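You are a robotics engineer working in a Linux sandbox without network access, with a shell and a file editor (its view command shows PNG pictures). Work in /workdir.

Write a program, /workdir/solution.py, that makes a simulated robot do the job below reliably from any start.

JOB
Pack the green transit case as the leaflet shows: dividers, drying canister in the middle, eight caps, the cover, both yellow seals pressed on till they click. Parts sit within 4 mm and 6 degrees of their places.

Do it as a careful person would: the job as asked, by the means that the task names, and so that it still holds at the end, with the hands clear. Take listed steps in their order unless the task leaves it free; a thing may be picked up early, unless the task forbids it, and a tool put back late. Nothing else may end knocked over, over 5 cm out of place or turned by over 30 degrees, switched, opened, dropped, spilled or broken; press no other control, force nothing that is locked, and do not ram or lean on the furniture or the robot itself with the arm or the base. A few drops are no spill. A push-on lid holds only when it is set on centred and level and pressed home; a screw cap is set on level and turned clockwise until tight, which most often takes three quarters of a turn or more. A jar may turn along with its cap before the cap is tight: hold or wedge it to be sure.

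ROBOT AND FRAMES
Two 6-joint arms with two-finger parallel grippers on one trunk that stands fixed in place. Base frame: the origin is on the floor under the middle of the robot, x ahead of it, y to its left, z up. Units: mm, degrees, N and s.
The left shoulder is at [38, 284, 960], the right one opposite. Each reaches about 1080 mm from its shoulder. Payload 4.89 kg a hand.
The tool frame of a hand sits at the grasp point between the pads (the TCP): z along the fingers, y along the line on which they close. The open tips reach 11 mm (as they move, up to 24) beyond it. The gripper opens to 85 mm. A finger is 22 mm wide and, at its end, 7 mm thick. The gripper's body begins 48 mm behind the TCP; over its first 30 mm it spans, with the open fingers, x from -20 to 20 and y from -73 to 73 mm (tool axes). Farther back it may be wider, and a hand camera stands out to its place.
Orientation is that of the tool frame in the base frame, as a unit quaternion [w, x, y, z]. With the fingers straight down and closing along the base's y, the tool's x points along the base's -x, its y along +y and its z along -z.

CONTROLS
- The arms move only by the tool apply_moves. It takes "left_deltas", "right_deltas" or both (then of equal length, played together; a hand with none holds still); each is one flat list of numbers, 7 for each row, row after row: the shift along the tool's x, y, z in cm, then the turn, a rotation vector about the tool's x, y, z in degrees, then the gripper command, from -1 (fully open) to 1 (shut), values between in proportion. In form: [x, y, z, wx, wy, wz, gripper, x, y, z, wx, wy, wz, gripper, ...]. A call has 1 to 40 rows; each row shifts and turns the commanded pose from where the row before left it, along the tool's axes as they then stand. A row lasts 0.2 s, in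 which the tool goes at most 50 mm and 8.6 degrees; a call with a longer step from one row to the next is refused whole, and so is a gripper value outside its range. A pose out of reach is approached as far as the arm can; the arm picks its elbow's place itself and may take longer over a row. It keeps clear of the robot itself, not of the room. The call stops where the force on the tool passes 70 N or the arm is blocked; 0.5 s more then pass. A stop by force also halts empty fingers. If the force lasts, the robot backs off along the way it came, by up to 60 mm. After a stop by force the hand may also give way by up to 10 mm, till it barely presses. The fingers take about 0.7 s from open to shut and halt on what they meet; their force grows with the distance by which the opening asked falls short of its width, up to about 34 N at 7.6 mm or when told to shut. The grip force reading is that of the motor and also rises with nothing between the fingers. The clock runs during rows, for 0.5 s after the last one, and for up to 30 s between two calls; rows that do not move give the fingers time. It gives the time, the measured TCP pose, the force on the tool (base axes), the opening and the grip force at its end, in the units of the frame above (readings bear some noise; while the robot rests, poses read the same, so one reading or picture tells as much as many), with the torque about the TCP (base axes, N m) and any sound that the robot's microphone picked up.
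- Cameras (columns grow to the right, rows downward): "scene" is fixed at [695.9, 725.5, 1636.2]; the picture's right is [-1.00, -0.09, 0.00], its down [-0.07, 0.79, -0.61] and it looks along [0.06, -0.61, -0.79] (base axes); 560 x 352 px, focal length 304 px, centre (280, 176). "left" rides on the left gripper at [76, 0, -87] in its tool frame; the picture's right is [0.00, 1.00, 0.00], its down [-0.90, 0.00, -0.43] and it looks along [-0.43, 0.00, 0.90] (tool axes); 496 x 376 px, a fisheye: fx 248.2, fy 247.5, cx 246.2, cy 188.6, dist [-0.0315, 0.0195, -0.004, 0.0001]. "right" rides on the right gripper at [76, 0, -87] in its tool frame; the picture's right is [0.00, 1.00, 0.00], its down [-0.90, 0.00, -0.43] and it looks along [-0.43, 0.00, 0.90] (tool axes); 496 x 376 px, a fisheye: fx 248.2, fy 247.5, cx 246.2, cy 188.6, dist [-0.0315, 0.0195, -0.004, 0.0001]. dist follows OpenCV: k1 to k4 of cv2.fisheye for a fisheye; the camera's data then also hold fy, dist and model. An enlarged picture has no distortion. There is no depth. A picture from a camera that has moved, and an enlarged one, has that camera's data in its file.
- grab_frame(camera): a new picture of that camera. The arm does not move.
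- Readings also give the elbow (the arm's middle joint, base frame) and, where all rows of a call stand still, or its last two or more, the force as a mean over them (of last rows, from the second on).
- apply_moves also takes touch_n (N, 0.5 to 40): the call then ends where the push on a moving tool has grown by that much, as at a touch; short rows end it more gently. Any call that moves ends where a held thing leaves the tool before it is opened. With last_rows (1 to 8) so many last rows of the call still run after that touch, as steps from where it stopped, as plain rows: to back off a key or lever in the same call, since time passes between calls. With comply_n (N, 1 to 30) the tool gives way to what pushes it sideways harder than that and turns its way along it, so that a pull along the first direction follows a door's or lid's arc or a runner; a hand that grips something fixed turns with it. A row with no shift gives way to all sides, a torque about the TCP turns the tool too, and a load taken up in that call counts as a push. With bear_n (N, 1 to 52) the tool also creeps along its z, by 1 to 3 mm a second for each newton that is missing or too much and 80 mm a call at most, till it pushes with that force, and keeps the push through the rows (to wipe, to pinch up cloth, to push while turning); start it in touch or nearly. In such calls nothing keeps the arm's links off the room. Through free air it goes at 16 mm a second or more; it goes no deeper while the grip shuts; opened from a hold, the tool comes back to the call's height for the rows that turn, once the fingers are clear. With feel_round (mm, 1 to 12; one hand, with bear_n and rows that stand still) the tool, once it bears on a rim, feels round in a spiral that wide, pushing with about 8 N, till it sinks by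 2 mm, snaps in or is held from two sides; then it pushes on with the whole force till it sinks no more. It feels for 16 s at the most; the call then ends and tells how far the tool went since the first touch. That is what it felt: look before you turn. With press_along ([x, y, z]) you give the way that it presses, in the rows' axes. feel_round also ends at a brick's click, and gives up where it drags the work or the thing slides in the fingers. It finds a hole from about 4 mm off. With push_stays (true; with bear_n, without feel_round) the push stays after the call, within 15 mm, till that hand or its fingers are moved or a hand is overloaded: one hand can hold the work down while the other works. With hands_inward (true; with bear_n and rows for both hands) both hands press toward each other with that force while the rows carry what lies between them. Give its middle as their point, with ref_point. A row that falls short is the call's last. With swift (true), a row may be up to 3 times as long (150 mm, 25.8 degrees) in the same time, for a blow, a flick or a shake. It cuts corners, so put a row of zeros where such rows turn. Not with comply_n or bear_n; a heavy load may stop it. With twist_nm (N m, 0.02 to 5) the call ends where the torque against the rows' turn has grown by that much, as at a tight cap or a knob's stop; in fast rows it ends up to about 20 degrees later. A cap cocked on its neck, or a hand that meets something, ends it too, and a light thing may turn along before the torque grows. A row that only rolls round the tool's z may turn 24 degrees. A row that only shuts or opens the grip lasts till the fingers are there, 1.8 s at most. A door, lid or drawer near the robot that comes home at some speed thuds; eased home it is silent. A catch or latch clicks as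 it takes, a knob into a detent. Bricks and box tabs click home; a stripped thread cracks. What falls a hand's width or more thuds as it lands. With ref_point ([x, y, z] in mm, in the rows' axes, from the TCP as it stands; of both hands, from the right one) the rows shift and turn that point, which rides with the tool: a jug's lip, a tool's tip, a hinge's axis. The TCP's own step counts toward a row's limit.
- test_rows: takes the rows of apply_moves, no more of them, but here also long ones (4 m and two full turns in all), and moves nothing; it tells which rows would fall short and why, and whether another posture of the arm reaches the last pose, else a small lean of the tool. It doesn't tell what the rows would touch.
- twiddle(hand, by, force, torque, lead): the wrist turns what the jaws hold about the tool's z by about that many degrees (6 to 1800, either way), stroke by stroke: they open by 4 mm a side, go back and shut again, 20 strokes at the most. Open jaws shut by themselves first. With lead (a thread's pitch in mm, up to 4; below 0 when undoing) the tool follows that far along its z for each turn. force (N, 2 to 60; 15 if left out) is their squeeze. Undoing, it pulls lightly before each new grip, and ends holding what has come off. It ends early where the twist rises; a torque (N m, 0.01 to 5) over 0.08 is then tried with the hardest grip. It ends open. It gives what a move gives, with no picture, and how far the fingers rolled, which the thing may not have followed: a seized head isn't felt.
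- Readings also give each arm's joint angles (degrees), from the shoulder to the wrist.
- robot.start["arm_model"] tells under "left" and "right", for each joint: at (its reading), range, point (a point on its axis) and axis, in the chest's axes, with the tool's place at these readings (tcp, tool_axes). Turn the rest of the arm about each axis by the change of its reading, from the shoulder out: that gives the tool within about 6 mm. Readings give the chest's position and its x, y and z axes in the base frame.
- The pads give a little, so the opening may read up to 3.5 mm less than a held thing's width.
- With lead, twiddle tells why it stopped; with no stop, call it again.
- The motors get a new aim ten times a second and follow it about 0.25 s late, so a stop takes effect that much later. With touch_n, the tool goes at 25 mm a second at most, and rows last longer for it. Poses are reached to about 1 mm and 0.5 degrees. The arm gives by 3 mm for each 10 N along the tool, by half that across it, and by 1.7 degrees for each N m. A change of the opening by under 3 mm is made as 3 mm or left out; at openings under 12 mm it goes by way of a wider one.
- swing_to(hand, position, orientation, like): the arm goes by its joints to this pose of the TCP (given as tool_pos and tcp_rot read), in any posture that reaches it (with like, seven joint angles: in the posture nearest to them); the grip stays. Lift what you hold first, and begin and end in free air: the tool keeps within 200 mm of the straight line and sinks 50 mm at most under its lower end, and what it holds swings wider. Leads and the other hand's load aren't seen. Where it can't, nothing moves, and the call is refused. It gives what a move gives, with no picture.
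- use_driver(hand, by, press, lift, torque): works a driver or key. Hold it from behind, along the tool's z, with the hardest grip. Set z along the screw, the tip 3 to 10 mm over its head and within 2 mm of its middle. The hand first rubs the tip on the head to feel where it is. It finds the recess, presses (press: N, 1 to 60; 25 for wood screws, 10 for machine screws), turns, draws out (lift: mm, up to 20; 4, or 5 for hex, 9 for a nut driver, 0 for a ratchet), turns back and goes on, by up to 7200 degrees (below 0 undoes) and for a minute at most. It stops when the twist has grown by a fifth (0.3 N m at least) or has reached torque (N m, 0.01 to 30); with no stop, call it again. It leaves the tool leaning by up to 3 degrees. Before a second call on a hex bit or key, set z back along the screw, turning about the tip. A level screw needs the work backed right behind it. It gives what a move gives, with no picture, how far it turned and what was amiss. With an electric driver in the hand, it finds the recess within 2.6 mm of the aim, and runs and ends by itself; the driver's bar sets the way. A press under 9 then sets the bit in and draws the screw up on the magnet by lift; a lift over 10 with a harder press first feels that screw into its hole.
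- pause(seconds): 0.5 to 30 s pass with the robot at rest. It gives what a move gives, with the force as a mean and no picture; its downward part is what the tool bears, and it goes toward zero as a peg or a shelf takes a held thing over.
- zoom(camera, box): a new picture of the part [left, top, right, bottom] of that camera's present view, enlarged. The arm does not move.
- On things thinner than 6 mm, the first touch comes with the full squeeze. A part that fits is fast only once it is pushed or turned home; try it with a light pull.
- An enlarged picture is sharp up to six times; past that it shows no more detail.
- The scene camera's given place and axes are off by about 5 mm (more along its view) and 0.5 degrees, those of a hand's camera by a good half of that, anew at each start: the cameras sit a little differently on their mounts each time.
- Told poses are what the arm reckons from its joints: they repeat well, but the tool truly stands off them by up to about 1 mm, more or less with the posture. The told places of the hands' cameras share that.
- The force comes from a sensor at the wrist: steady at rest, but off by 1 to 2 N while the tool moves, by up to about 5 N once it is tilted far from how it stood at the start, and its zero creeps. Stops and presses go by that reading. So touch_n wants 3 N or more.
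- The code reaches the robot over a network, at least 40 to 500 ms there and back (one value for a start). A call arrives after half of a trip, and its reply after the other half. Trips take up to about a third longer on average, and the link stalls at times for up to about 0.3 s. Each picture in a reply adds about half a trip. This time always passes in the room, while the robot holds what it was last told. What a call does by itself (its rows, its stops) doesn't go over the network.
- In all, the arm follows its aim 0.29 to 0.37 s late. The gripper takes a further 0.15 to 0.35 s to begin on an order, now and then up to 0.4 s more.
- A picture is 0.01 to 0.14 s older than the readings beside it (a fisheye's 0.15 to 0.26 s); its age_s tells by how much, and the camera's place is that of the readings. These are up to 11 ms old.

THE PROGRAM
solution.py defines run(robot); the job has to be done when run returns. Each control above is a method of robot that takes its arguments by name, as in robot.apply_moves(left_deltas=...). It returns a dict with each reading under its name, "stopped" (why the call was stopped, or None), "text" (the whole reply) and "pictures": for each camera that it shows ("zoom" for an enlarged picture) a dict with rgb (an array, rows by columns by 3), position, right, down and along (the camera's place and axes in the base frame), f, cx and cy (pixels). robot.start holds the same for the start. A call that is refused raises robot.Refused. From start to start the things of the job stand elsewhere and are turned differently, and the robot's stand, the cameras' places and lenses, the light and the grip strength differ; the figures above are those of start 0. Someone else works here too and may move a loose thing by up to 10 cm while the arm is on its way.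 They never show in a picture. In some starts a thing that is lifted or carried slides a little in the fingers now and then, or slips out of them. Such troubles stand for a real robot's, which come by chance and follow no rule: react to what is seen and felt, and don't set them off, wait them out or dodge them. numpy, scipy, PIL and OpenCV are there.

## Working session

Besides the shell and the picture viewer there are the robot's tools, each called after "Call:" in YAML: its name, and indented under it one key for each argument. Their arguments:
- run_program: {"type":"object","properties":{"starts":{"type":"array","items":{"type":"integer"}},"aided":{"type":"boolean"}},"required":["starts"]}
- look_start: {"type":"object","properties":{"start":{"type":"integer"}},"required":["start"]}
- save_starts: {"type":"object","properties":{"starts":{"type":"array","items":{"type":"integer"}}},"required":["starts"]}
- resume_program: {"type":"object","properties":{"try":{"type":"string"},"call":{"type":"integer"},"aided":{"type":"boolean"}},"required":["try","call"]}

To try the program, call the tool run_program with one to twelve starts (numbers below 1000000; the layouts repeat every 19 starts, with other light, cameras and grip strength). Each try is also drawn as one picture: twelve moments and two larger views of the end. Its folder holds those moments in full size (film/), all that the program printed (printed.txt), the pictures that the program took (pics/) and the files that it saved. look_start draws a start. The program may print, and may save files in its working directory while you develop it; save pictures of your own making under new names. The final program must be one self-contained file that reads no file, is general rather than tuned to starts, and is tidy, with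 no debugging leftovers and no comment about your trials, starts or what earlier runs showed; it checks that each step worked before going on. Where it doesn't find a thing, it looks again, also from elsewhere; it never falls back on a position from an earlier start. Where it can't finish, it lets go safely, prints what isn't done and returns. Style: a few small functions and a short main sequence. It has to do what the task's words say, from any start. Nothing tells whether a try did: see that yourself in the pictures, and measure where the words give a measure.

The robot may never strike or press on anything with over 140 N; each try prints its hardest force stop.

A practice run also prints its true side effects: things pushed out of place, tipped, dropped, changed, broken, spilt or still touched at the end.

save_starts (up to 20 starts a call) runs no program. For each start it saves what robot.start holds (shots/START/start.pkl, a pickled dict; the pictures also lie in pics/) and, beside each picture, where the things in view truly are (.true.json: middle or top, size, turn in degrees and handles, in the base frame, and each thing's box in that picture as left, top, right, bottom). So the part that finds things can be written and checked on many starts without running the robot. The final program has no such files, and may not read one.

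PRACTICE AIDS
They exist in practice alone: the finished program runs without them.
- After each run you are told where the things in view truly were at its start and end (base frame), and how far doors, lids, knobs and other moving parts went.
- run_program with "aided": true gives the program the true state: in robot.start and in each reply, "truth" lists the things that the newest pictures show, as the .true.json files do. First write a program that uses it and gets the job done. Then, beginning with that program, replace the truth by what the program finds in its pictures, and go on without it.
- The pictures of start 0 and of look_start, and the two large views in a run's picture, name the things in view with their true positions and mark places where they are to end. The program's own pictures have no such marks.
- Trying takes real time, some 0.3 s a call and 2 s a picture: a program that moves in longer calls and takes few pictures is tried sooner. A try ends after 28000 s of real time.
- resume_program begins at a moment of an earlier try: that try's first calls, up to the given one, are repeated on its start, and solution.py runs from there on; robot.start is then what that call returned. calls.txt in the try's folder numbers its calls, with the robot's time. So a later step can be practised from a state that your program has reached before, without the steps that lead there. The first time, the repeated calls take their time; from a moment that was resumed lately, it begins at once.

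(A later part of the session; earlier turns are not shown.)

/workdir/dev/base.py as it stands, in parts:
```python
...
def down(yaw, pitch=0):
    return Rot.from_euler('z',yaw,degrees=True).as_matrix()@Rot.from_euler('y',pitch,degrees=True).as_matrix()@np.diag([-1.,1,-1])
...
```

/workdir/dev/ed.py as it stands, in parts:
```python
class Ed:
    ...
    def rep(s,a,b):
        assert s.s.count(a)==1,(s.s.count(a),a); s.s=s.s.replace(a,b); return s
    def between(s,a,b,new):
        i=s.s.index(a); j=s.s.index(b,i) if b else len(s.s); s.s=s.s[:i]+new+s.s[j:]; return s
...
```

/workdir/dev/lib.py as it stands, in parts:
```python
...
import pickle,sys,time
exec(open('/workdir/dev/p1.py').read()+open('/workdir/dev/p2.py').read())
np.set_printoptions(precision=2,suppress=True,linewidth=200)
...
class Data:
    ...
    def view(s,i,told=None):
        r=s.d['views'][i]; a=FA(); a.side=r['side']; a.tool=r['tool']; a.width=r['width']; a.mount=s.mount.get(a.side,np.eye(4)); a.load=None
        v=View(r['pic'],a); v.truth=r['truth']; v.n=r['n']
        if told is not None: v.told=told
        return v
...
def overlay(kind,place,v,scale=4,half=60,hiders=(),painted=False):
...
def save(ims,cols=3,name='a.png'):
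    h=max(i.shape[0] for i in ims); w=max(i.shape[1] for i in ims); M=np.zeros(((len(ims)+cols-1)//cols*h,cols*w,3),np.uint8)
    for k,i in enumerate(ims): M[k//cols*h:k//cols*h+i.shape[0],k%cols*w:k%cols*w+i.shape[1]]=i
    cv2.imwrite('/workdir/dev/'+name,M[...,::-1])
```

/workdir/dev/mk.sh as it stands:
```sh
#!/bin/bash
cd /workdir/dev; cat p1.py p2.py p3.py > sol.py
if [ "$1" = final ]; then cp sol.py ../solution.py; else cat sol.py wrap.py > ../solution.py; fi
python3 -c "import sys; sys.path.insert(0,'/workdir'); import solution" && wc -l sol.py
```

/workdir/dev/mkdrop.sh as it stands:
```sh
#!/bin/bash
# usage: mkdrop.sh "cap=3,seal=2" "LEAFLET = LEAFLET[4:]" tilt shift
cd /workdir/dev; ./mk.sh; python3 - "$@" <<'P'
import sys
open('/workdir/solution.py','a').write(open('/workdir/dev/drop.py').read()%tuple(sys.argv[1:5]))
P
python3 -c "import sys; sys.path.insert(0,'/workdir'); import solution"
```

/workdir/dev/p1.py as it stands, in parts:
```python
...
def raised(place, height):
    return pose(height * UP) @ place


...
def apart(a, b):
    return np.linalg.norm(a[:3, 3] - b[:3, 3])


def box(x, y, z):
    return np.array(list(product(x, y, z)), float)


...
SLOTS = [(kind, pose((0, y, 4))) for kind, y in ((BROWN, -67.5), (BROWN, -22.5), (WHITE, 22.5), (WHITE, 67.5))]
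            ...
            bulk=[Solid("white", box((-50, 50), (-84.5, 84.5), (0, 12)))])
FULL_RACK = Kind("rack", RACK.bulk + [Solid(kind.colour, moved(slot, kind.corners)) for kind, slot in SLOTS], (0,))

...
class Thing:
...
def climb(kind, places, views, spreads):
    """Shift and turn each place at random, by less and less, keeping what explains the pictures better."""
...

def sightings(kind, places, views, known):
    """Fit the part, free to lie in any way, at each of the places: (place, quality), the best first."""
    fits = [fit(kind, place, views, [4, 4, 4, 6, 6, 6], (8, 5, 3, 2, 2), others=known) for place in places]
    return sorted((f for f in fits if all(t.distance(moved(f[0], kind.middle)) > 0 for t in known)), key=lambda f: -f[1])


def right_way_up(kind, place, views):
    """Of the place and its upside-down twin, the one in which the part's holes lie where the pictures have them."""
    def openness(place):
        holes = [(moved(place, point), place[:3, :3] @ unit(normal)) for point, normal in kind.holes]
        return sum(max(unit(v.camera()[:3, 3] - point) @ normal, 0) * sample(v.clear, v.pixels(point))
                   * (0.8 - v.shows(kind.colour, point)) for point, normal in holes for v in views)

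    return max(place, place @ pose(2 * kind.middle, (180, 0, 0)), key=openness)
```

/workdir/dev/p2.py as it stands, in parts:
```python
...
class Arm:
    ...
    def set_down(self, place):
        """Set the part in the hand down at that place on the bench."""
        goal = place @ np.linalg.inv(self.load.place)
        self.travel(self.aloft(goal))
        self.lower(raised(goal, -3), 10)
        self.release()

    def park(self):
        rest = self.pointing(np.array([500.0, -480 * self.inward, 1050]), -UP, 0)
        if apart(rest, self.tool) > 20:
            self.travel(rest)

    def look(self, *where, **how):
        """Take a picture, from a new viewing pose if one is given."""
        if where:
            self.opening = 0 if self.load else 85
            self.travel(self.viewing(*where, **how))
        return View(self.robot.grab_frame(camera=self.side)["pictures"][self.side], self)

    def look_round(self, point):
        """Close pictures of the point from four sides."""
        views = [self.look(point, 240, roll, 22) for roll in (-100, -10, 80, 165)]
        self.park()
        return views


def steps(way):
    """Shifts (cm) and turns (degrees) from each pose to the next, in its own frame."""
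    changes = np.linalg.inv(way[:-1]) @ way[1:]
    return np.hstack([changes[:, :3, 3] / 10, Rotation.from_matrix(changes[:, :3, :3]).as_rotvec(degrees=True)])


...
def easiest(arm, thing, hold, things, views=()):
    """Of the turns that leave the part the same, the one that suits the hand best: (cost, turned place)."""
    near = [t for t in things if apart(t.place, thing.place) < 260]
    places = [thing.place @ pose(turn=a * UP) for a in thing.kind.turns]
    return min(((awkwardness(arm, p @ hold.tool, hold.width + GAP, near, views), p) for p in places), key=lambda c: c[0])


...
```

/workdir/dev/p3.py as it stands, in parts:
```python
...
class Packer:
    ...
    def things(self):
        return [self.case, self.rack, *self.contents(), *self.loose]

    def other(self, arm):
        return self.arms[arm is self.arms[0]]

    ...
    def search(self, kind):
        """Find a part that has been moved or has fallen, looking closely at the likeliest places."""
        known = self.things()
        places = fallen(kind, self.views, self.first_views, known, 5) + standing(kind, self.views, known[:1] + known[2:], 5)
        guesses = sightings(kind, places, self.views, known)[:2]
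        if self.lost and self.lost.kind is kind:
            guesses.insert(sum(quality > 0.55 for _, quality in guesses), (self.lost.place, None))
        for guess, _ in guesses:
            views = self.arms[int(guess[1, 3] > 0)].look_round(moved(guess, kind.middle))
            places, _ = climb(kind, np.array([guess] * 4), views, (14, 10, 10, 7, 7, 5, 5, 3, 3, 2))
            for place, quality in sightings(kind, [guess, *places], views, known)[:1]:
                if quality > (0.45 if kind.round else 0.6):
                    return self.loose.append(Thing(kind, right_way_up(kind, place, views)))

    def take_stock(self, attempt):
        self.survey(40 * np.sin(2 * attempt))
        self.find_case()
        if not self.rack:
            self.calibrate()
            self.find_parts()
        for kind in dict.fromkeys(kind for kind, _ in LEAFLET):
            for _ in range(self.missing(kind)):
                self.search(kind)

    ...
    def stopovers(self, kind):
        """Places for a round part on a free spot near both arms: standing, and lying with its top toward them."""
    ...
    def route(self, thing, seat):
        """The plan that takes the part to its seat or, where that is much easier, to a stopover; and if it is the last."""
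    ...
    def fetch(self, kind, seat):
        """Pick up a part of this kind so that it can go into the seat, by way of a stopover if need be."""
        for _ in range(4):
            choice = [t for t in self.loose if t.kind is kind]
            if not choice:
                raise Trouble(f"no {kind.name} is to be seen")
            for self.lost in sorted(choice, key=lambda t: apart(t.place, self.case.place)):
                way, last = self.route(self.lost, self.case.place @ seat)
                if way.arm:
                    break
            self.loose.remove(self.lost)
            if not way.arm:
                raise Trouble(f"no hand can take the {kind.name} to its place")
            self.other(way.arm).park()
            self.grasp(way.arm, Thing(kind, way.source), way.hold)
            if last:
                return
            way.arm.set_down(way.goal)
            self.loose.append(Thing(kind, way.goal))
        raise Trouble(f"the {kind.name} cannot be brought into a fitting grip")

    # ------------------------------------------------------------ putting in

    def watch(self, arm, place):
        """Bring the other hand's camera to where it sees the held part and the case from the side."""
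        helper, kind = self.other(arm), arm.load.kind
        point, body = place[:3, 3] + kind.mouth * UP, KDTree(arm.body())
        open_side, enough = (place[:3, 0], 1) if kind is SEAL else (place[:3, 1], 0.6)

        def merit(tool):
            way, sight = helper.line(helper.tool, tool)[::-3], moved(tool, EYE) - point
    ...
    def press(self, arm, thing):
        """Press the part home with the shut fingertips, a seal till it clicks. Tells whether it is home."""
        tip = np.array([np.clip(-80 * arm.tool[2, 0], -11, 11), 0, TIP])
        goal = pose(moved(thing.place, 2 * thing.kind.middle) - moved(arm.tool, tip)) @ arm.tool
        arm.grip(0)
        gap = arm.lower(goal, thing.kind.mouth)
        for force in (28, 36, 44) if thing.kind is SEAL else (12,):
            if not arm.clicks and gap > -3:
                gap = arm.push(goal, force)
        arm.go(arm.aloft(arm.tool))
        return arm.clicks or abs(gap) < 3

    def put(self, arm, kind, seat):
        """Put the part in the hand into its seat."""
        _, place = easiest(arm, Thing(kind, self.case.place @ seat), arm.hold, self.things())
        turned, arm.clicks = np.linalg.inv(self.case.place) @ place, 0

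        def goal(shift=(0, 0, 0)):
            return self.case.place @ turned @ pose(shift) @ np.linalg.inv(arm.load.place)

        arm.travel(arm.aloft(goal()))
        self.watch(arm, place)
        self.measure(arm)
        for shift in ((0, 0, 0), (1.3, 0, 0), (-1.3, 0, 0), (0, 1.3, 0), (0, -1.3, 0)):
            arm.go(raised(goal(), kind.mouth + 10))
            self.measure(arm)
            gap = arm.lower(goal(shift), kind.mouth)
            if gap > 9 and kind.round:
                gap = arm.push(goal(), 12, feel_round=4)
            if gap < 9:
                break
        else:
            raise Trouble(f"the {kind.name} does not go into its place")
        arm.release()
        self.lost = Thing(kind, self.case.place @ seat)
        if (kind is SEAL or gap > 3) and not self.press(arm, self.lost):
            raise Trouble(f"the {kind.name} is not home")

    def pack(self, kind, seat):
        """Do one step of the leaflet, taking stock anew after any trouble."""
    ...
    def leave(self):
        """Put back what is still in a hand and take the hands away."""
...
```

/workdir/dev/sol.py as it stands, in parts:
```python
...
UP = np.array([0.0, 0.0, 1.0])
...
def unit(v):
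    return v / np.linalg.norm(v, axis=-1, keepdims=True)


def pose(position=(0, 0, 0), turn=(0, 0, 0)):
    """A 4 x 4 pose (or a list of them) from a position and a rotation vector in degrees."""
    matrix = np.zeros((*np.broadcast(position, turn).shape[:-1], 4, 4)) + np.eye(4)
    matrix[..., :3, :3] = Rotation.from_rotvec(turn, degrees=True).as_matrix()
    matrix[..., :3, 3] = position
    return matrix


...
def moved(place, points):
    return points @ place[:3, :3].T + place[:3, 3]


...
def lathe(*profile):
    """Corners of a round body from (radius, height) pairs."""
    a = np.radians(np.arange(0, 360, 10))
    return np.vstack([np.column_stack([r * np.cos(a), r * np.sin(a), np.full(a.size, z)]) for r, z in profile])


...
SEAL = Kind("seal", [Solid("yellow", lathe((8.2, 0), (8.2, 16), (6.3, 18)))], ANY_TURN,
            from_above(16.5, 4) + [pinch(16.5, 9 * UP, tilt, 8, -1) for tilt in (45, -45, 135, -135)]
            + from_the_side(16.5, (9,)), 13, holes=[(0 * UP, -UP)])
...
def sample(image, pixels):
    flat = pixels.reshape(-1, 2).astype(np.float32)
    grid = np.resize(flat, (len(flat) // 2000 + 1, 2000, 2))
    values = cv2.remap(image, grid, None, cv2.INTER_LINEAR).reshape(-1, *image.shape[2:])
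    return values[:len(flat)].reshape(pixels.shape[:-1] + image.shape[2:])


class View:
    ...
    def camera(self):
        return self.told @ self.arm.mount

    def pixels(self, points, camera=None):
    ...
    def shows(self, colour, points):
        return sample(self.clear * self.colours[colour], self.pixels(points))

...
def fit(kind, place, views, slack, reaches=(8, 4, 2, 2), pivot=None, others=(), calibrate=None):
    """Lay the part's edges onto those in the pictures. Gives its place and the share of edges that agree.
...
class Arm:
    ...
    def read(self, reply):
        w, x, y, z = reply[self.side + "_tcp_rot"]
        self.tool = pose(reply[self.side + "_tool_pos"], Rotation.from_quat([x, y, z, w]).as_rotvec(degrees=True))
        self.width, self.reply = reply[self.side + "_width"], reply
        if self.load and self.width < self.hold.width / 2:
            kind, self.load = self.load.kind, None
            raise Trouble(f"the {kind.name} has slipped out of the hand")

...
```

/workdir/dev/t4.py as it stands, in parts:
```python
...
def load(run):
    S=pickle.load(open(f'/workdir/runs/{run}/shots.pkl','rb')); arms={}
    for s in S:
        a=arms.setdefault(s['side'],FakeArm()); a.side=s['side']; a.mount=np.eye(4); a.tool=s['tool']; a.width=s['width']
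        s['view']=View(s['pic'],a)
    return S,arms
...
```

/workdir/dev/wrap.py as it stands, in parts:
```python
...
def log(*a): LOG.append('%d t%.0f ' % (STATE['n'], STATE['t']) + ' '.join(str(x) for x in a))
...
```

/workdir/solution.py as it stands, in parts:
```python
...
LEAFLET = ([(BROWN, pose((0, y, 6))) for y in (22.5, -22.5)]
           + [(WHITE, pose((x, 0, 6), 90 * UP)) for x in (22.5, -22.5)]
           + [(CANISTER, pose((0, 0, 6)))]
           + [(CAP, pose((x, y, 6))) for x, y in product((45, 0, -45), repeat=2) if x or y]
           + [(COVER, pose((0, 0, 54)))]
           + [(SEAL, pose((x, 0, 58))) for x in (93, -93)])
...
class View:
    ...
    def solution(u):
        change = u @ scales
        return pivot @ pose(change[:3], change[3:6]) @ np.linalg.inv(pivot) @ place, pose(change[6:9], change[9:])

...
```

```bash
cd /workdir/dev; export OMP_NUM_THREADS=1; cat > t30.py <<'E'
exec(open('/workdir/dev/lib.py').read())
# all close looks at seals in the given runs
ims=[]
for run in sys.argv[1:]:
    D=Data(run); seen=set()
    for k,f in enumerate(D.fits):
        ids=tuple(i for i,_,_ in f['views'])
        if f['kind']=='SEAL' and len(ids)==4 and ids not in seen:
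            seen.add(ids); c=moved(f['end'],SEAL.middle)
            tr=[t for t in D.d['views'][ids[0]]['truth'] if t['name']=='yellow seal']
            print(run,ids,c,[(t['centre'],t['yaw'],t['tilt']) for t in tr])
            for i in ids:
                v=D.view(i); p=v.pixels(c).round().astype(int); h=16; s=5; o=p-h
                ims.append(cv2.warpAffine(v.lens['rgb'],np.array([[s,0,-o[0]*s],[0,s,-o[1]*s]],float),(2*h*s,2*h*s),flags=cv2.INTER_CUBIC))
save(ims,8)
E
python3 t30.py 016_start13 016_start15 016_start23
```

```text
016_start13 (43, 44, 45, 46) [ 715.65 -378.57  749.08] [([753.0, -434.0, 749.0], 167.0, 0)]
016_start13 (60, 61, 62, 63) [898.48  24.39 807.51] [([753.0, -434.0, 749.0], 167.0, 0)]
016_start15 (46, 47, 48, 49) [ 665.83 -125.9   749.81] [([922.0, -398.0, 749.0], 175.0, 0)]
016_start15 (66, 67, 68, 69) [ 891.9  -324.41  750.7 ] [([892.0, -324.0, 748.0], -164.0, 87)]
016_start15 (78, 79, 80, 81) [ 892.39 -323.74  748.96] [([892.0, -324.0, 748.0], -164.0, 87)]
016_start15 (90, 91, 92, 93) [ 892.18 -323.78  748.8 ] [([892.0, -324.0, 748.0], -164.0, 87)]
016_start15 (102, 103, 104, 105) [ 891.53 -324.18  751.12] [([892.0, -324.0, 748.0], -164.0, 87)]
016_start15 (119, 120, 121, 122) [ 909.53 -125.27  806.82] [([909.0, -125.0, 806.0], 3.0, 87)]
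016_start23 (43, 44, 45, 46) [737.32  67.32 748.51] [([737.0, 67.0, 748.0], -76.0, 89)]
016_start23 (56, 57, 58, 59) [735.33  67.93 749.08] [([735.0, 68.0, 748.0], -76.0, 87)]
016_start23 (68, 69, 70, 71) [786.71 -15.69 749.07] [([786.0, -16.0, 748.0], -176.0, 87)]
016_start23 (88, 89, 90, 91) [786.67 -15.79 749.04] [([786.0, -16.0, 748.0], -176.0, 87)]
016_start23 (101, 102, 103, 104) [703.82 -80.9  748.75] [([703.0, -81.0, 748.0], 102.0, 87)]
```

View /workdir/dev/a.png

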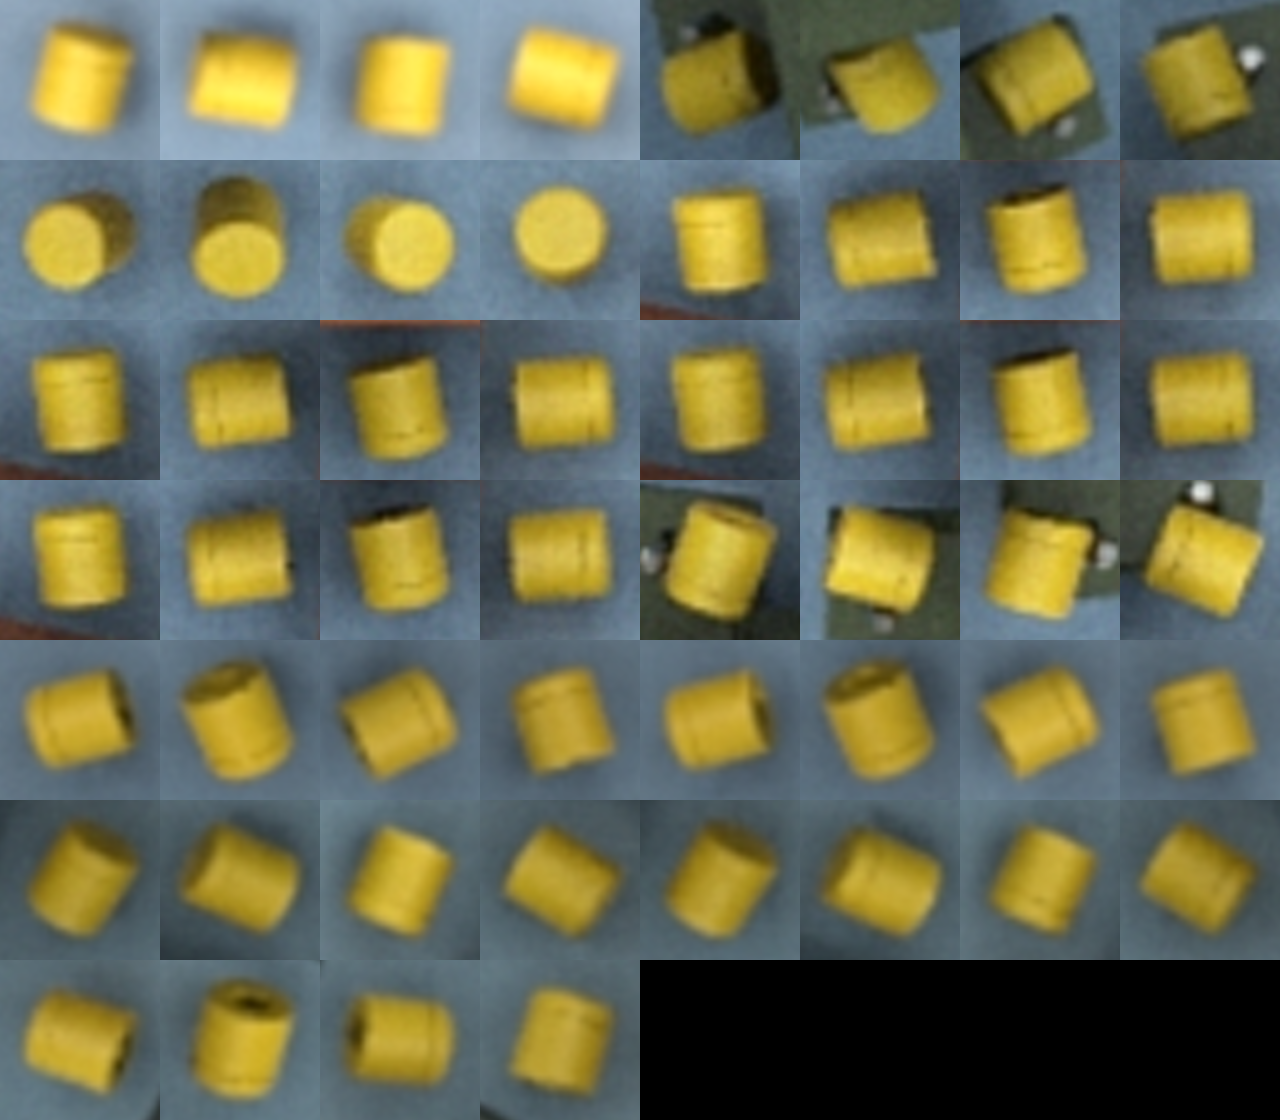

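```bash
cd /workdir/dev; export OMP_NUM_THREADS=1; cat > t31.py <<'E'
exec(open('/workdir/dev/lib.py').read())
ims=[]
def rests(kind, middle):
    turns=[pose()]+[pose(turn=a*UP)@pose(turn=(0,90,0)) for a in range(0,180,30)]
    return [pose(middle)@t@pose(-kind.middle) for t in turns]
for run in sys.argv[1:]:
    D=Data(run); seen=set()
    for k,f in enumerate(D.fits):
        ids=tuple(i for i,_,_ in f['views'])
        if f['kind']=='SEAL' and len(ids)==4 and ids not in seen:
            seen.add(ids); c=moved(f['end'],SEAL.middle)
            tr=[t for t in D.d['views'][ids[0]]['truth'] if t['name']=='yellow seal']
            V=[D.view(i) for i in ids]
            F=sorted([fit(SEAL,p,V,[4,4,4,6,6,6],(8,5,3,2,2)) for p in rests(SEAL,c)],key=lambda f:-f[1])
            print(run,ids[0],[(t['yaw'],t['tilt']) for t in tr],' '.join('%.2f(%d,%d)'%(q,np.degrees(np.arctan2(p[1,2],p[0,2])),np.degrees(np.arccos(p[2,2]))) for p,q in F))
            ims+=[overlay(SEAL,F[0][0],v,5,16) for v in V]
save(ims,8)
E
python3 t31.py 016_start13 016_start15 016_start23
```

```text
016_start13 43 [(167.0, 0)] 0.92(81,87) 0.91(75,90) 0.86(87,88) 0.66(139,14) 0.59(-5,77) 0.50(155,94) 0.44(38,90)
016_start13 60 [(167.0, 0)] 0.85(14,89) 0.84(21,89) 0.65(110,97) 0.63(50,85) 0.63(30,8) 0.61(95,97) 0.48(148,92)
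016_start15 46 [(175.0, 0)] 0.91(89,0) 0.67(25,82) 0.67(8,81) 0.61(54,83) 0.53(151,99) 0.51(83,86) 0.43(114,94)
016_start15 66 [(-164.0, 87)] 0.88(102,92) 0.87(108,88) 0.69(-143,16) 0.64(10,82) 0.63(123,91) 0.53(21,82) 0.48(74,92)
016_start15 78 [(-164.0, 87)] 0.84(100,93) 0.84(107,90) 0.64(18,83) 0.64(9,86) 0.63(84,92) 0.58(-154,14) 0.51(127,95)
016_start15 90 [(-164.0, 87)] 0.89(108,90) 0.89(102,92) 0.68(18,79) 0.64(10,79) 0.62(-139,13) 0.49(132,93) 0.48(74,88)
016_start15 102 [(-164.0, 87)] 0.87(102,92) 0.87(106,91) 0.68(19,83) 0.66(11,85) 0.61(-146,12) 0.53(79,93) 0.53(126,94)
016_start15 119 [(3.0, 87)] 0.91(93,86) 0.91(97,86) 0.90(86,89) 0.67(1,80) 0.56(151,9) 0.50(158,95) 0.49(18,84)
016_start23 43 [(-76.0, 89)] 0.96(17,83) 0.94(13,86) 0.73(69,11) 0.54(113,94) 0.52(165,92) 0.44(54,89) 0.42(90,93)
016_start23 56 [(-76.0, 87)] 0.95(17,83) 0.93(13,83) 0.74(80,9) 0.57(112,101) 0.49(164,93) 0.45(93,99) 0.42(51,90)
016_start23 68 [(-176.0, 87)] 0.93(83,91) 0.93(89,88) 0.90(95,88) 0.68(132,15) 0.64(0,73) 0.44(154,96) 0.40(30,85)
016_start23 88 [(-176.0, 87)] 0.94(90,89) 0.94(85,88) 0.93(95,89) 0.75(135,16) 0.57(1,74) 0.38(150,93) 0.37(30,82)
016_start23 101 [(102.0, 87)] 0.95(14,83) 0.91(11,83) 0.80(-29,6) 0.59(111,91) 0.57(167,93) 0.49(47,88) 0.47(93,87)
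```

View /workdir/dev/a.png

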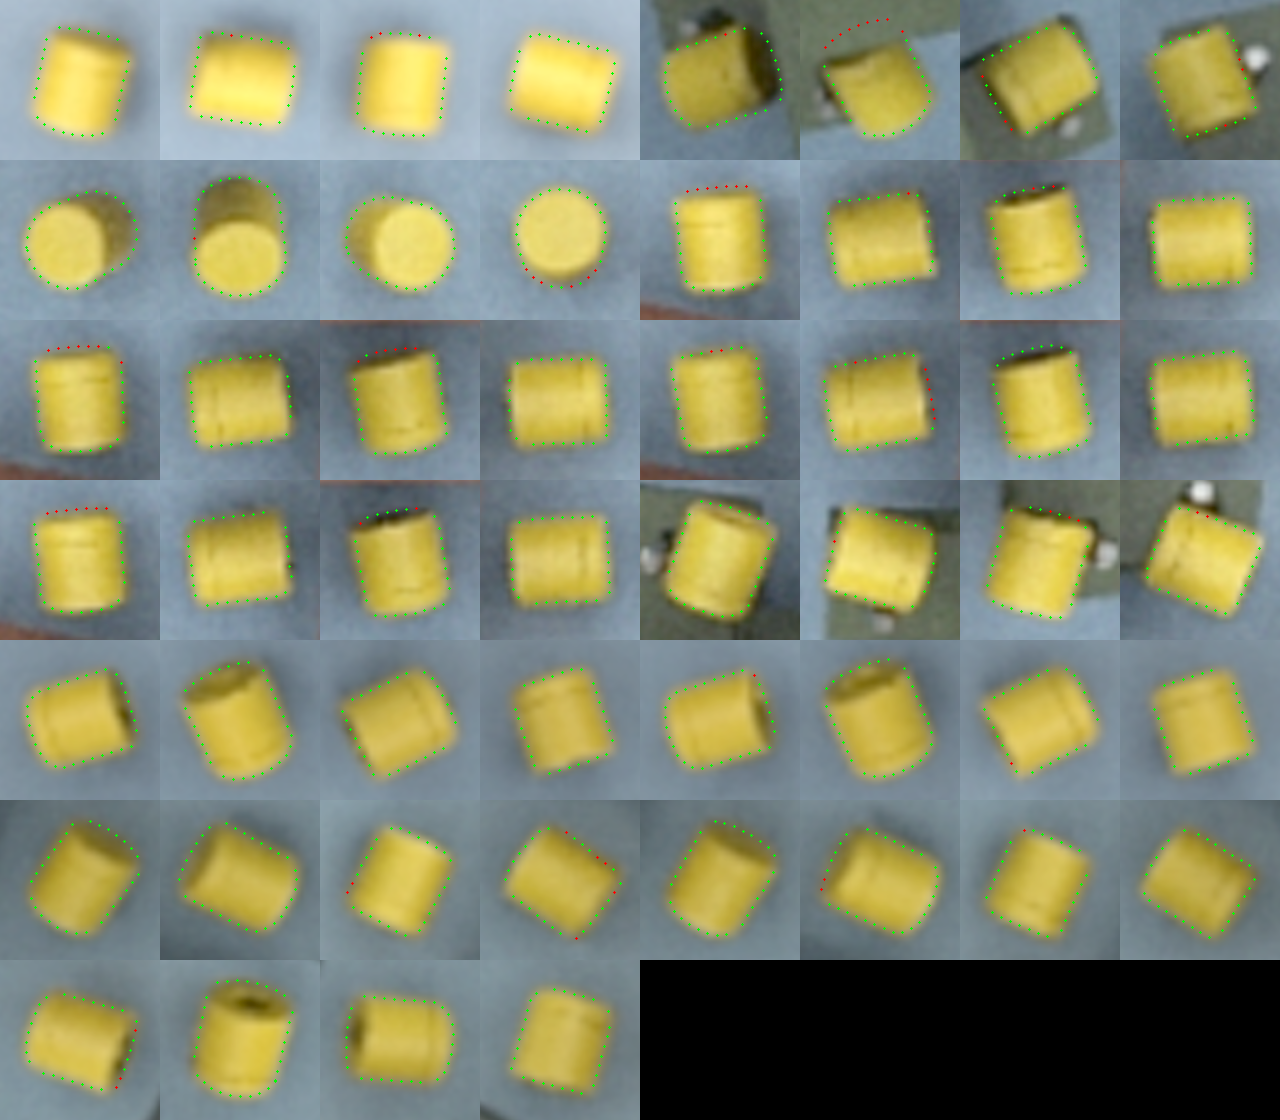

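```bash
cd /workdir/runs; for d in 0*; do [ -f $d/log.txt ] && echo -n "$d:$(grep -c "bear_n': 28" $d/log.txt)/$(grep -c "snap" $d/log.txt) "; done; echo; grep -h "heard" */log.txt | sed 's/.*\[.heard/heard/' | sort | uniq -c; cd ../dev; export OMP_NUM_THREADS=1; cat > t32.py <<'E'
exec(open('/workdir/dev/lib.py').read())
def rests(kind, middle):
    turns=[pose()]+[pose(turn=a*UP)@pose(turn=(0,90,0)) for a in range(0,180,30)]
    return [pose(middle)@t@pose(-kind.middle) for t in turns]
for run in sys.argv[1:]:
    D=Data(run); seen=set()
    for k,f in enumerate(D.fits):
        ids=tuple(i for i,_,_ in f['views'])
        if f['kind']=='SEAL' and len(ids)==4 and ids not in seen:
            seen.add(ids); c=moved(f['end'],SEAL.middle)
            tr=[t for t in D.d['views'][ids[0]]['truth'] if t['name']=='yellow seal']
            V=[D.view(i) for i in ids]
            P=max([fit(SEAL,p,V,[4,4,4,6,6,6],(8,5,3,2,2)) for p in rests(SEAL,c)],key=lambda f:f[1])[0]
            print(run,ids[0],[(t['yaw'],t['tilt']) for t in tr])
            for p in (P,P@pose(2*SEAL.middle,(180,0,0))):
                out=[]
                for v in V:
                    fc=unit(v.camera()[:3,3]-p[:3,3])@-p[:3,2]
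                    if fc>0:
                        a=np.log(sample(v.rgb,v.pixels(moved(p,lathe((1,0)))))[:,0]).mean(); b=np.log(sample(v.rgb,v.pixels(moved(p,lathe((6.5,0)))))[:,0]).mean()
                        out.append('f%.2f d%.2f y%.2f'%(fc,b-a,v.shows('yellow',p[:3,3])))
                print('    top toward %d'%np.degrees(np.arctan2(p[1,2],p[0,2])),out)
E
python3 t32.py 016_start13 016_start15 016_start23
```

```text
007_start1:0/0 007_start4:0/0 007_start7:0/0 008_start0:2/0 008_start10:2/1 008_start11:0/0 008_start12:2/0 008_start13:2/1 008_start14:0/0 008_start2:2/0 008_start3:2/0 008_start5:0/0 008_start6:2/1 008_start8:2/0 008_start9:2/0 009_start15:0/0 009_start16:0/0 009_start17:0/0 009_start18:0/0 009_start20:0/0 009_start23:0/0 009_start26:0/0 009_start29:0/0 009_start30:0/0 009_start32:0/0 009_start33:0/0 009_start34:0/0 010_start15:0/0 010_start29:2/2 011_start15:0/0 011_start16:2/2 011_start17:2/2 011_start18:2/2 011_start20:2/2 011_start23:0/0 011_start26:2/2 011_start30:2/2 011_start32:2/2 011_start33:0/0 012_start15:0/0 012_start23:0/0 013_start15:0/0 013_start23:0/0 015_start0:0/0 015_start2:0/0 015_start5:0/0 015_start9:0/0 016_start13:1/0 016_start15:3/2 016_start23:2/1 
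     22 heard: snap']
      1 heard: thud', 'stopped in row 6 (right hand): the held thing left the tool; the commanded pose is now the measured one']
      1 heard: thud', 'stopped in row 7 (right hand): the held thing left the tool; the commanded pose is now the measured one']
     13 heard: thud']
016_start13 43 [(167.0, 0)]
    top toward 81 ['f0.19 d0.02 y0.97', 'f0.02 d-0.05 y0.77']
    top toward -98 ['f0.13 d-0.11 y0.40']
016_start13 60 [(167.0, 0)]
    top toward 14 ['f0.32 d0.15 y1.00', 'f0.42 d-0.02 y0.00', 'f0.13 d-0.01 y1.00', 'f0.04 d-0.11 y1.00']
    top toward -165 []
016_start15 46 [(175.0, 0)]
    top toward 89 []
    top toward -90 ['f0.90 d-0.04 y1.00', 'f0.82 d-0.05 y1.00', 'f0.92 d-0.05 y1.00', 'f0.98 d-0.02 y1.00']
016_start15 66 [(-164.0, 87)]
    top toward 102 ['f0.14 d0.04 y0.56']
    top toward -77 ['f0.16 d0.10 y0.70']
016_start15 78 [(-164.0, 87)]
    top toward 100 ['f0.18 d0.03 y0.69']
    top toward -79 ['f0.14 d0.14 y0.71']
016_start15 90 [(-164.0, 87)]
    top toward 108 ['f0.09 d0.01 y0.93']
    top toward -71 ['f0.07 d-0.08 y0.42', 'f0.21 d0.50 y0.09', 'f0.00 d-0.11 y0.69']
016_start15 102 [(-164.0, 87)]
    top toward 102 ['f0.16 d-0.05 y0.99']
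    top toward -77 ['f0.15 d0.55 y0.13']
016_start15 119 [(3.0, 87)]
    top toward 93 ['f0.19 d-0.06 y1.00', 'f0.07 d-0.06 y1.00']
    top toward -86 ['f0.11 d0.18 y0.94']
016_start23 43 [(-76.0, 89)]
    top toward 17 ['f0.17 d0.13 y1.00', 'f0.30 d-0.10 y1.00', 'f0.03 d-0.11 y0.97']
    top toward -162 []
016_start23 56 [(-76.0, 87)]
    top toward 17 ['f0.18 d0.18 y1.00', 'f0.30 d-0.07 y1.00', 'f0.03 d0.04 y0.99']
    top toward -162 []
016_start23 68 [(-176.0, 87)]
    top toward 83 ['f0.36 d0.13 y1.00', 'f0.30 d0.10 y1.00', 'f0.02 d-0.16 y0.97', 'f0.08 d-0.10 y0.99']
    top toward -96 []
016_start23 88 [(-176.0, 87)]
    top toward 90 ['f0.31 d0.10 y1.00', 'f0.21 d0.02 y1.00', 'f0.03 d-0.09 y0.94']
    top toward -89 []
016_start23 101 [(102.0, 87)]
    top toward 14 ['f0.15 d0.09 y1.00', 'f0.41 d0.34 y1.00', 'f0.22 d0.39 y1.00', 'f0.01 d-0.10 y0.99']
    top toward -165 []
```

```bash
cd /workdir/dev; for i in 1 2 3; do cp p$i.py old/p${i}_v12.py; done; python3 - <<'E'
from ed import Ed
Ed('p1.py').between('def right_way_up(', '    return max(place, place @ pose(2 * kind.middle', '''def right_way_up(kind, place, views):
    """Of the place and its upside-down twin, the one in which the part's holes stand out in the pictures."""
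    def openness(place):
        total = 0
        for (point, normal), view in product(kind.holes, views):
            pixels = view.pixels(moved(place, point + box((0, -6, 6), (0,), (0,))))
            hole, *sides = np.log(sample(view.rgb, pixels) + 0.01)
            facing = max(unit(view.camera()[:3, 3] - place[:3, 3]) @ place[:3, :3] @ unit(normal), 0)
            total += facing ** 2 * sample(view.clear, pixels).min() * (np.linalg.norm(hole - np.mean(sides, axis=0)) - 0.25)
        return total

''').save()
E
sed -n '/^def right_way_up/,$p' p1.py; cat ed.py
cat > t33.py <<'E'
exec(open('/workdir/dev/lib.py').read())
src=open('/workdir/dev/p1.py').read(); src=src[src.index('def right_way_up'):].replace('return max(place, place @ pose(2 * kind.middle, (180, 0, 0)), key=openness)','return openness(place), openness(place @ pose(2 * kind.middle, (180, 0, 0)))'); exec(src)
for run in sys.argv[1:]:
    D=Data(run); out=[]; seen=set()
    for k,f in enumerate(D.fits):
        ids=tuple(i for i,_,_ in f['views'])
        if f['kind'] in('BROWN','WHITE') and ids not in seen and (len(ids)==4 or len(ids)==1 and f['end'][2,3]<750):
            seen.add(ids); kind=globals()[f['kind']]
            out.append('%s%d %.1f/%.1f'%(f['kind'][0],len(ids),*right_way_up(kind,f['end'],[D.view(i) for i in ids])))
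    # the four close views of the case that happen to show the rack
    R=[f for f in D.fits if f['kind']=='FULL_RACK']
    if R:
        r=max(R,key=lambda f:f['q'])['end']; V=[D.view(i) for i in range(6)]
        out.append('| survey '+' '.join('%.1f/%.1f'%right_way_up(k,r@s,V) for k,s in SLOTS))
    print(run,*out)
E
export OMP_NUM_THREADS=1; python3 t33.py 011_start16 011_start17 011_start18 011_start20 011_start26 014_start0 015_start0 015_start2
```

```text
def right_way_up(kind, place, views):
    """Of the place and its upside-down twin, the one in which the part's holes stand out in the pictures."""
    def openness(place):
        total = 0
        for (point, normal), view in product(kind.holes, views):
            pixels = view.pixels(moved(place, point + box((0, -6, 6), (0,), (0,))))
            hole, *sides = np.log(sample(view.rgb, pixels) + 0.01)
            facing = max(unit(view.camera()[:3, 3] - place[:3, 3]) @ place[:3, :3] @ unit(normal), 0)
            total += facing ** 2 * sample(view.clear, pixels).min() * (np.linalg.norm(hole - np.mean(sides, axis=0)) - 0.25)
        return total

    return max(place, place @ pose(2 * kind.middle, (180, 0, 0)), key=openness)
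class Ed:
    def __init__(s,f): s.f='/workdir/dev/'+f; s.s=open(s.f).read()
    def rep(s,a,b):
        assert s.s.count(a)==1,(s.s.count(a),a); s.s=s.s.replace(a,b); return s
    def between(s,a,b,new):
        i=s.s.index(a); j=s.s.index(b,i) if b else len(s.s); s.s=s.s[:i]+new+s.s[j:]; return s
    def save(s): open(s.f,'w').write(s.s)
011_start16 B1 0.0/-0.0 B1 0.0/-0.0 B1 0.0/-0.0 B1 0.0/0.0 B1 0.0/0.0 B1 0.0/0.0 W1 -0.0/-0.0 W1 -0.0/-0.0 W1 -0.0/-0.0 W1 -0.0/-0.0 W1 -0.0/-0.0 W1 -0.0/-0.0 | survey 0.0/-0.0 -0.0/-0.1 -0.1/-0.2 -0.2/-0.5
011_start17 B1 0.0/-0.0 B1 0.0/-0.0 B1 0.0/-0.0 B1 0.0/-0.0 B1 0.0/-0.0 B1 0.0/-0.0 W1 -0.0/-0.0 W1 -0.0/-0.0 W1 -0.0/-0.0 W1 -0.0/-0.0 W1 -0.0/-0.0 W1 -0.0/-0.0 | survey -0.0/0.0 0.0/-0.0 -0.0/-0.1 -0.1/-0.2
011_start18 B1 0.0/-0.0 B1 -0.0/-0.0 B1 -0.0/-0.0 B1 0.0/-0.0 B1 -0.0/-0.0 B1 -0.0/-0.0 W1 -0.0/-0.0 W1 -0.0/-0.0 W1 -0.0/-0.0 W1 -0.0/-0.0 W1 -0.0/-0.0 W1 -0.0/-0.0 | survey 0.0/-0.0 -0.0/-0.1 -0.1/-0.3 -0.2/-0.5
011_start20 B1 0.0/-0.0 B1 0.0/-0.0 B1 0.0/-0.0 B1 0.0/-0.0 B1 0.0/-0.0 B1 0.0/-0.0 W1 -0.0/-0.0 W1 -0.0/-0.0 W1 -0.0/-0.0 W1 -0.0/-0.0 W1 -0.0/-0.0 W1 -0.0/-0.0 | survey -0.0/-0.0 -0.0/-0.0 -0.0/-0.1 -0.1/-0.2
011_start26 B1 0.0/-0.0 B1 0.0/-0.0 B1 0.0/-0.0 B1 0.0/-0.0 B1 0.0/-0.0 B1 0.0/-0.0 W1 -0.0/-0.0 W1 -0.0/-0.0 W1 -0.0/-0.0 W1 -0.0/-0.0 W1 -0.0/-0.0 W1 -0.0/-0.0 | survey 0.0/0.0 -0.0/-0.0 -0.0/-0.1 -0.0/-0.2Traceback (most recent call last):
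  File "/workdir/dev/t33.py", line 4, in <module>
    D=Data(run); out=[]; seen=set()
  File "<string>", line 12, in __init__
FileNotFoundError: [Errno 2] No such file or directory: '/workdir/runs/014_start0/data.pkl'
```

```bash
cd /workdir/runs; grep -H "TROUBLE" 00[89]*/log.txt 01[0-3]*/log.txt | sed 's/\/log.txt:[0-9]* t[0-9]* TROUBLE//' | awk '{k=$1; $1=""; if(!(k in s)){s[k]=1; print k,$0} else if ($0 ~ /slipped|not where/) print "   ",k,$0}' | cut -c1-100; grep -H "SEARCH.*divider" */log.txt | cut -c1-150 | head
```

```text
008_start11  the right arm was stopped on its way: stopped in row 5 (right hand): the held thing lef
008_start13  the seal has shifted in the hand
008_start14  the left arm was stopped on its way: stopped in row 5 (left hand): the held thing left 
008_start2  the cover has shifted in the hand
    008_start2  the seal is not where it was
008_start5  the cover is not where it was
010_start15  the brown divider is not home
011_start15  the cap has slipped out of the hand
011_start23  the rack with the dividers is not to be seen
011_start30  the rack with the dividers is not to be seen
011_start32  the cap has slipped out of the hand
    011_start32  the cover has slipped out of the hand
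011_start33  the cap has slipped out of the hand
012_start15  forced drop
012_start23  forced drop
013_start15  forced drop
    013_start15  the cap has slipped out of the hand
013_start23  forced drop
010_start15/log.txt:90 t252 SEARCH brown divider truth [([916.0, -26.0, 792.0], -75.0, 22), ([872.0, -37.0, 769.0], -75.0, 0)]
015_start0/log.txt:58 t160 SEARCH brown divider truth [([658.0, 175.0, 767.0], -90.0, 0), ([702.0, 168.0, 767.0], -90.0, 0)]
015_start2/log.txt:58 t172 SEARCH brown divider truth [([706.0, 125.0, 767.0], -90.0, 4), ([732.0, 128.0, 757.0], -90.0, 90)]
015_start5/log.txt:58 t159 SEARCH brown divider truth [([707.0, 125.0, 767.0], -90.0, 0), ([774.0, 124.0, 757.0], -90.0, 90)]
015_start9/log.txt:58 t159 SEARCH brown divider truth [([658.0, 125.0, 767.0], -90.0, 0), ([696.0, 133.0, 779.0], -90.0, 0)]
```

```bash
cd /workdir/dev; export OMP_NUM_THREADS=1; sed -i 's/%.1f\/%.1f/%.2f\/%.2f/g; s/(len(ids)==4 or len(ids)==1 and f\[.end.\]\[2,3\]<750)/len(ids)==4/' t33.py; python3 t33.py 015_start0 015_start2 015_start5 015_start9 010_start15; grep -h "SEARCH" ../runs/015*/log.txt | cut -c1-170
```

```text
015_start0 B4 -3.31/-2.92 | survey -0.01/-0.02 0.00/-0.00 -0.03/-0.07 -0.16/-0.23
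015_start2 B4 12.02/-4.76 | survey 0.00/-0.00 0.00/-0.03 -0.03/-0.23 -0.18/-0.50
015_start5 B4 9.79/-4.43 | survey -0.00/-0.00 -0.04/-0.05 -0.14/-0.27 -0.38/-0.56
015_start9 B4 -2.72/-2.81 | survey -0.02/-0.03 -0.00/-0.00 -0.05/-0.07 -0.16/-0.25
010_start15 B4 1.26/-0.81 | survey 0.00/-0.00 -0.02/-0.06 -0.08/-0.24 -0.08/-0.49
58 t160 SEARCH brown divider truth [([658.0, 175.0, 767.0], -90.0, 0), ([702.0, 168.0, 767.0], -90.0, 0)]
67 t202 SEARCH found [ 843.6 -240.9  774.5  -95.9    0.7  -89.7]err [ 164.5 -408.8    5.2] yaw -90.0 tilt 0
58 t172 SEARCH brown divider truth [([706.0, 125.0, 767.0], -90.0, 4), ([732.0, 128.0, 757.0], -90.0, 90)]
67 t216 SEARCH found [754.9 129.  757.2  90.5   0.6 -89.3]err [-0.1  0.8 -0. ] yaw -90.0 tilt 90
58 t159 SEARCH brown divider truth [([707.0, 125.0, 767.0], -90.0, 0), ([774.0, 124.0, 757.0], -90.0, 90)]
67 t202 SEARCH found [749.9 123.1 756.3  86.7  -0.6  90.3]err [-1.2 -0.8  0.6] yaw -90.0 tilt 90
58 t159 SEARCH brown divider truth [([658.0, 125.0, 767.0], -90.0, 0), ([696.0, 133.0, 779.0], -90.0, 0)]
67 t201 SEARCH found [ 860.6 -289.1  776.8  -99.3    0.5  -90.1]err [ 187.3 -422.1   -5.9] yaw -90.0 tilt 0
```

```bash
cd /workdir/dev; python3 - <<'E'
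from ed import Ed
Ed('p1.py').rep('''def sightings(kind''','''def resting(kind, place):
    """The part standing, and lying in every direction, with its middle where it is in that place."""
    turns = [pose(), *(pose(turn=a * UP) @ pose(turn=(0, 90, 0)) for a in range(0, 180, 30))]
    return [pose(moved(place, kind.middle)) @ turn @ pose(-kind.middle) for turn in turns]


def sightings(kind''').save()
Ed('p2.py').between('    def look_round(', '\n\ndef steps', '''    def look_round(self, point, low=False):
        """Close pictures of the point from four sides and, as far as the arm gets there, from low down."""
        views = [self.look(point, 240, roll, 22) for roll in (-100, -10, 80, 165)]
        for swing in (-60, 0, 60) if low else ():
            with suppress(Trouble):
                views.append(self.look(point, 200, 0, 42, swing))
        self.park()
        return views
''').save()
Ed('p3.py').between('''        for guess, _ in guesses:''','''    def take_stock''','''        for guess, _ in guesses:
            views = self.arms[int(guess[1, 3] > 0)].look_round(moved(guess, kind.middle), low=kind is SEAL)
            places, _ = climb(kind, np.array([guess] * 4), views, (14, 10, 10, 7, 7, 5, 5, 3, 3, 2))
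            places = [guess, *places, *(resting(kind, places[0]) if kind.round else [])]
            for place, quality in sightings(kind, places, views, known)[:1]:
                if quality > (0.45 if kind.round else 0.6):
                    self.loose.append(Thing(kind, right_way_up(kind, place, views)))
                    return

''').between('''            for self.lost in sorted''','''            if not way.arm:''','''            for thing in sorted(choice, key=lambda t: apart(t.place, self.case.place)):
                way, last = self.route(thing, self.case.place @ seat)
                if way.arm:
                    break
            self.loose.remove(thing)
            self.lost = thing
''').rep('''        return arm.clicks or abs(gap) < 3
''','''        return arm.clicks if thing.kind is SEAL else abs(gap) < 3
''').rep('''            if gap < 9:
                break
        else:
''','''            if gap < 9 and apart(arm.tool, raised(goal(), gap)) < 6:
                break
        else:
            self.set_aside(arm)
''').rep('''    # ------------------------------------------------------------ putting in
''','''    def set_aside(self, arm):
        """Stand a round part on a free spot, so that it can be looked at and gripped anew."""
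        kind = arm.load.kind
        for stop in self.stopovers(kind) if kind.round else []:
            cost, place = easiest(arm, Thing(kind, stop), arm.hold, self.things())
            if cost < np.inf:
                self.lost = Thing(kind, place)
                self.other(arm).park()
                arm.set_down(place)
                return

    # ------------------------------------------------------------ putting in
''').save()
E
cat drop.py; tail -20 ../solution.py
```

```text
# ======================= DEV ONLY: forced drops
DROPS = dict(%s)
%s
_fetch = Packer.fetch
def fetch(self, kind, seat):
    _fetch(self, kind, seat)
    arm = self.holder(); step = len(self.packed); done = self.__dict__.setdefault('dropped', set())
    if step not in done and DROPS.get(kind.name.split()[0], 0) > 0:
        done.add(step); DROPS[kind.name.split()[0]] -= 1
        rnd = np.random.default_rng(int(abs(arm.tool[:3, 3]).sum() * 1000))
        up = arm.aloft(arm.tool); lift = rnd.uniform(0.35, 1.0) * (up[2, 3] - arm.tool[2, 3])
        tilt = rnd.normal(size=3) * [1, 1, 0] * %s
        top = arm.aloft(arm.tool @ pose(turn=tilt)); top[2, 3] = arm.tool[2, 3] + lift
        arm.go(raised(arm.tool, 0.7 * lift), top)
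        log('DROP', kind.name, 'lift', round(lift), 'tilt', tilt)
        arm.load = None; arm.opening = arm.hold.width + 10
        arm.go(pose(np.r_[rnd.normal(size=2) * %s, 15]) @ arm.tool)
        raise Trouble('forced drop')
Packer.fetch = fetch
def fetch(self, kind, seat):
    _fetch(self, kind, seat)
    arm = self.holder(); step = len(self.packed); done = self.__dict__.setdefault('dropped', set())
    if step not in done and DROPS.get(kind.name.split()[0], 0) > 0:
        done.add(step); DROPS[kind.name.split()[0]] -= 1
        rnd = np.random.default_rng(int(abs(arm.tool[:3, 3]).sum() * 1000))
        up = arm.aloft(arm.tool); lift = rnd.uniform(0.35, 1.0) * (up[2, 3] - arm.tool[2, 3])
        tilt = rnd.normal(size=3) * [1, 1, 0] * 8
        top = arm.aloft(arm.tool @ pose(turn=tilt)); top[2, 3] = arm.tool[2, 3] + lift
        arm.go(raised(arm.tool, 0.7 * lift), top)
        log('DROP', kind.name, 'lift', round(lift), 'tilt', tilt)
        arm.load = None; arm.opening = arm.hold.width + 10
        arm.go(pose(np.r_[rnd.normal(size=2) * 10, 15]) @ arm.tool)
        raise Trouble('forced drop')
Packer.fetch = fetch
def _run(robot):
    p = Packer(robot); p.take_stock(0); p.packed = LEAFLET[:13]
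    for kind, seat in LEAFLET[13:]:
        if not p.pack(kind, seat): break
    p.leave(); print(len(p.packed))
```

```bash
cd /workdir/dev; python3 - <<'E'
from ed import Ed
Ed('p3.py').rep('''            places, _ = climb(kind, np.array([guess] * 4), views, (14, 10, 10, 7, 7, 5, 5, 3, 3, 2))
            places = [guess, *places, *(resting(kind, places[0]) if kind.round else [])]
''','''            places, scores = climb(kind, np.array([guess] * 4), views, (14, 10, 10, 7, 7, 5, 5, 3, 3, 2))
            places = [guess, *places, *(resting(kind, places[scores.argmax()]) if kind.round else [])]
''').save()
E
cat > mkseal.sh <<'E'
#!/bin/bash
cd /workdir/dev; ./mkdrop.sh "seal=2" "" 8 10
cat >> ../solution.py <<'P'
def _run(robot):
    p = Packer(robot); p.take_stock(0); p.packed = LEAFLET[:13]
    for kind, seat in LEAFLET[13:]:
        if not p.pack(kind, seat): break
    p.leave(); print(len(p.packed))
P
E
chmod +x mkseal.sh; ./mkseal.sh
```

```text
1016 sol.py
```

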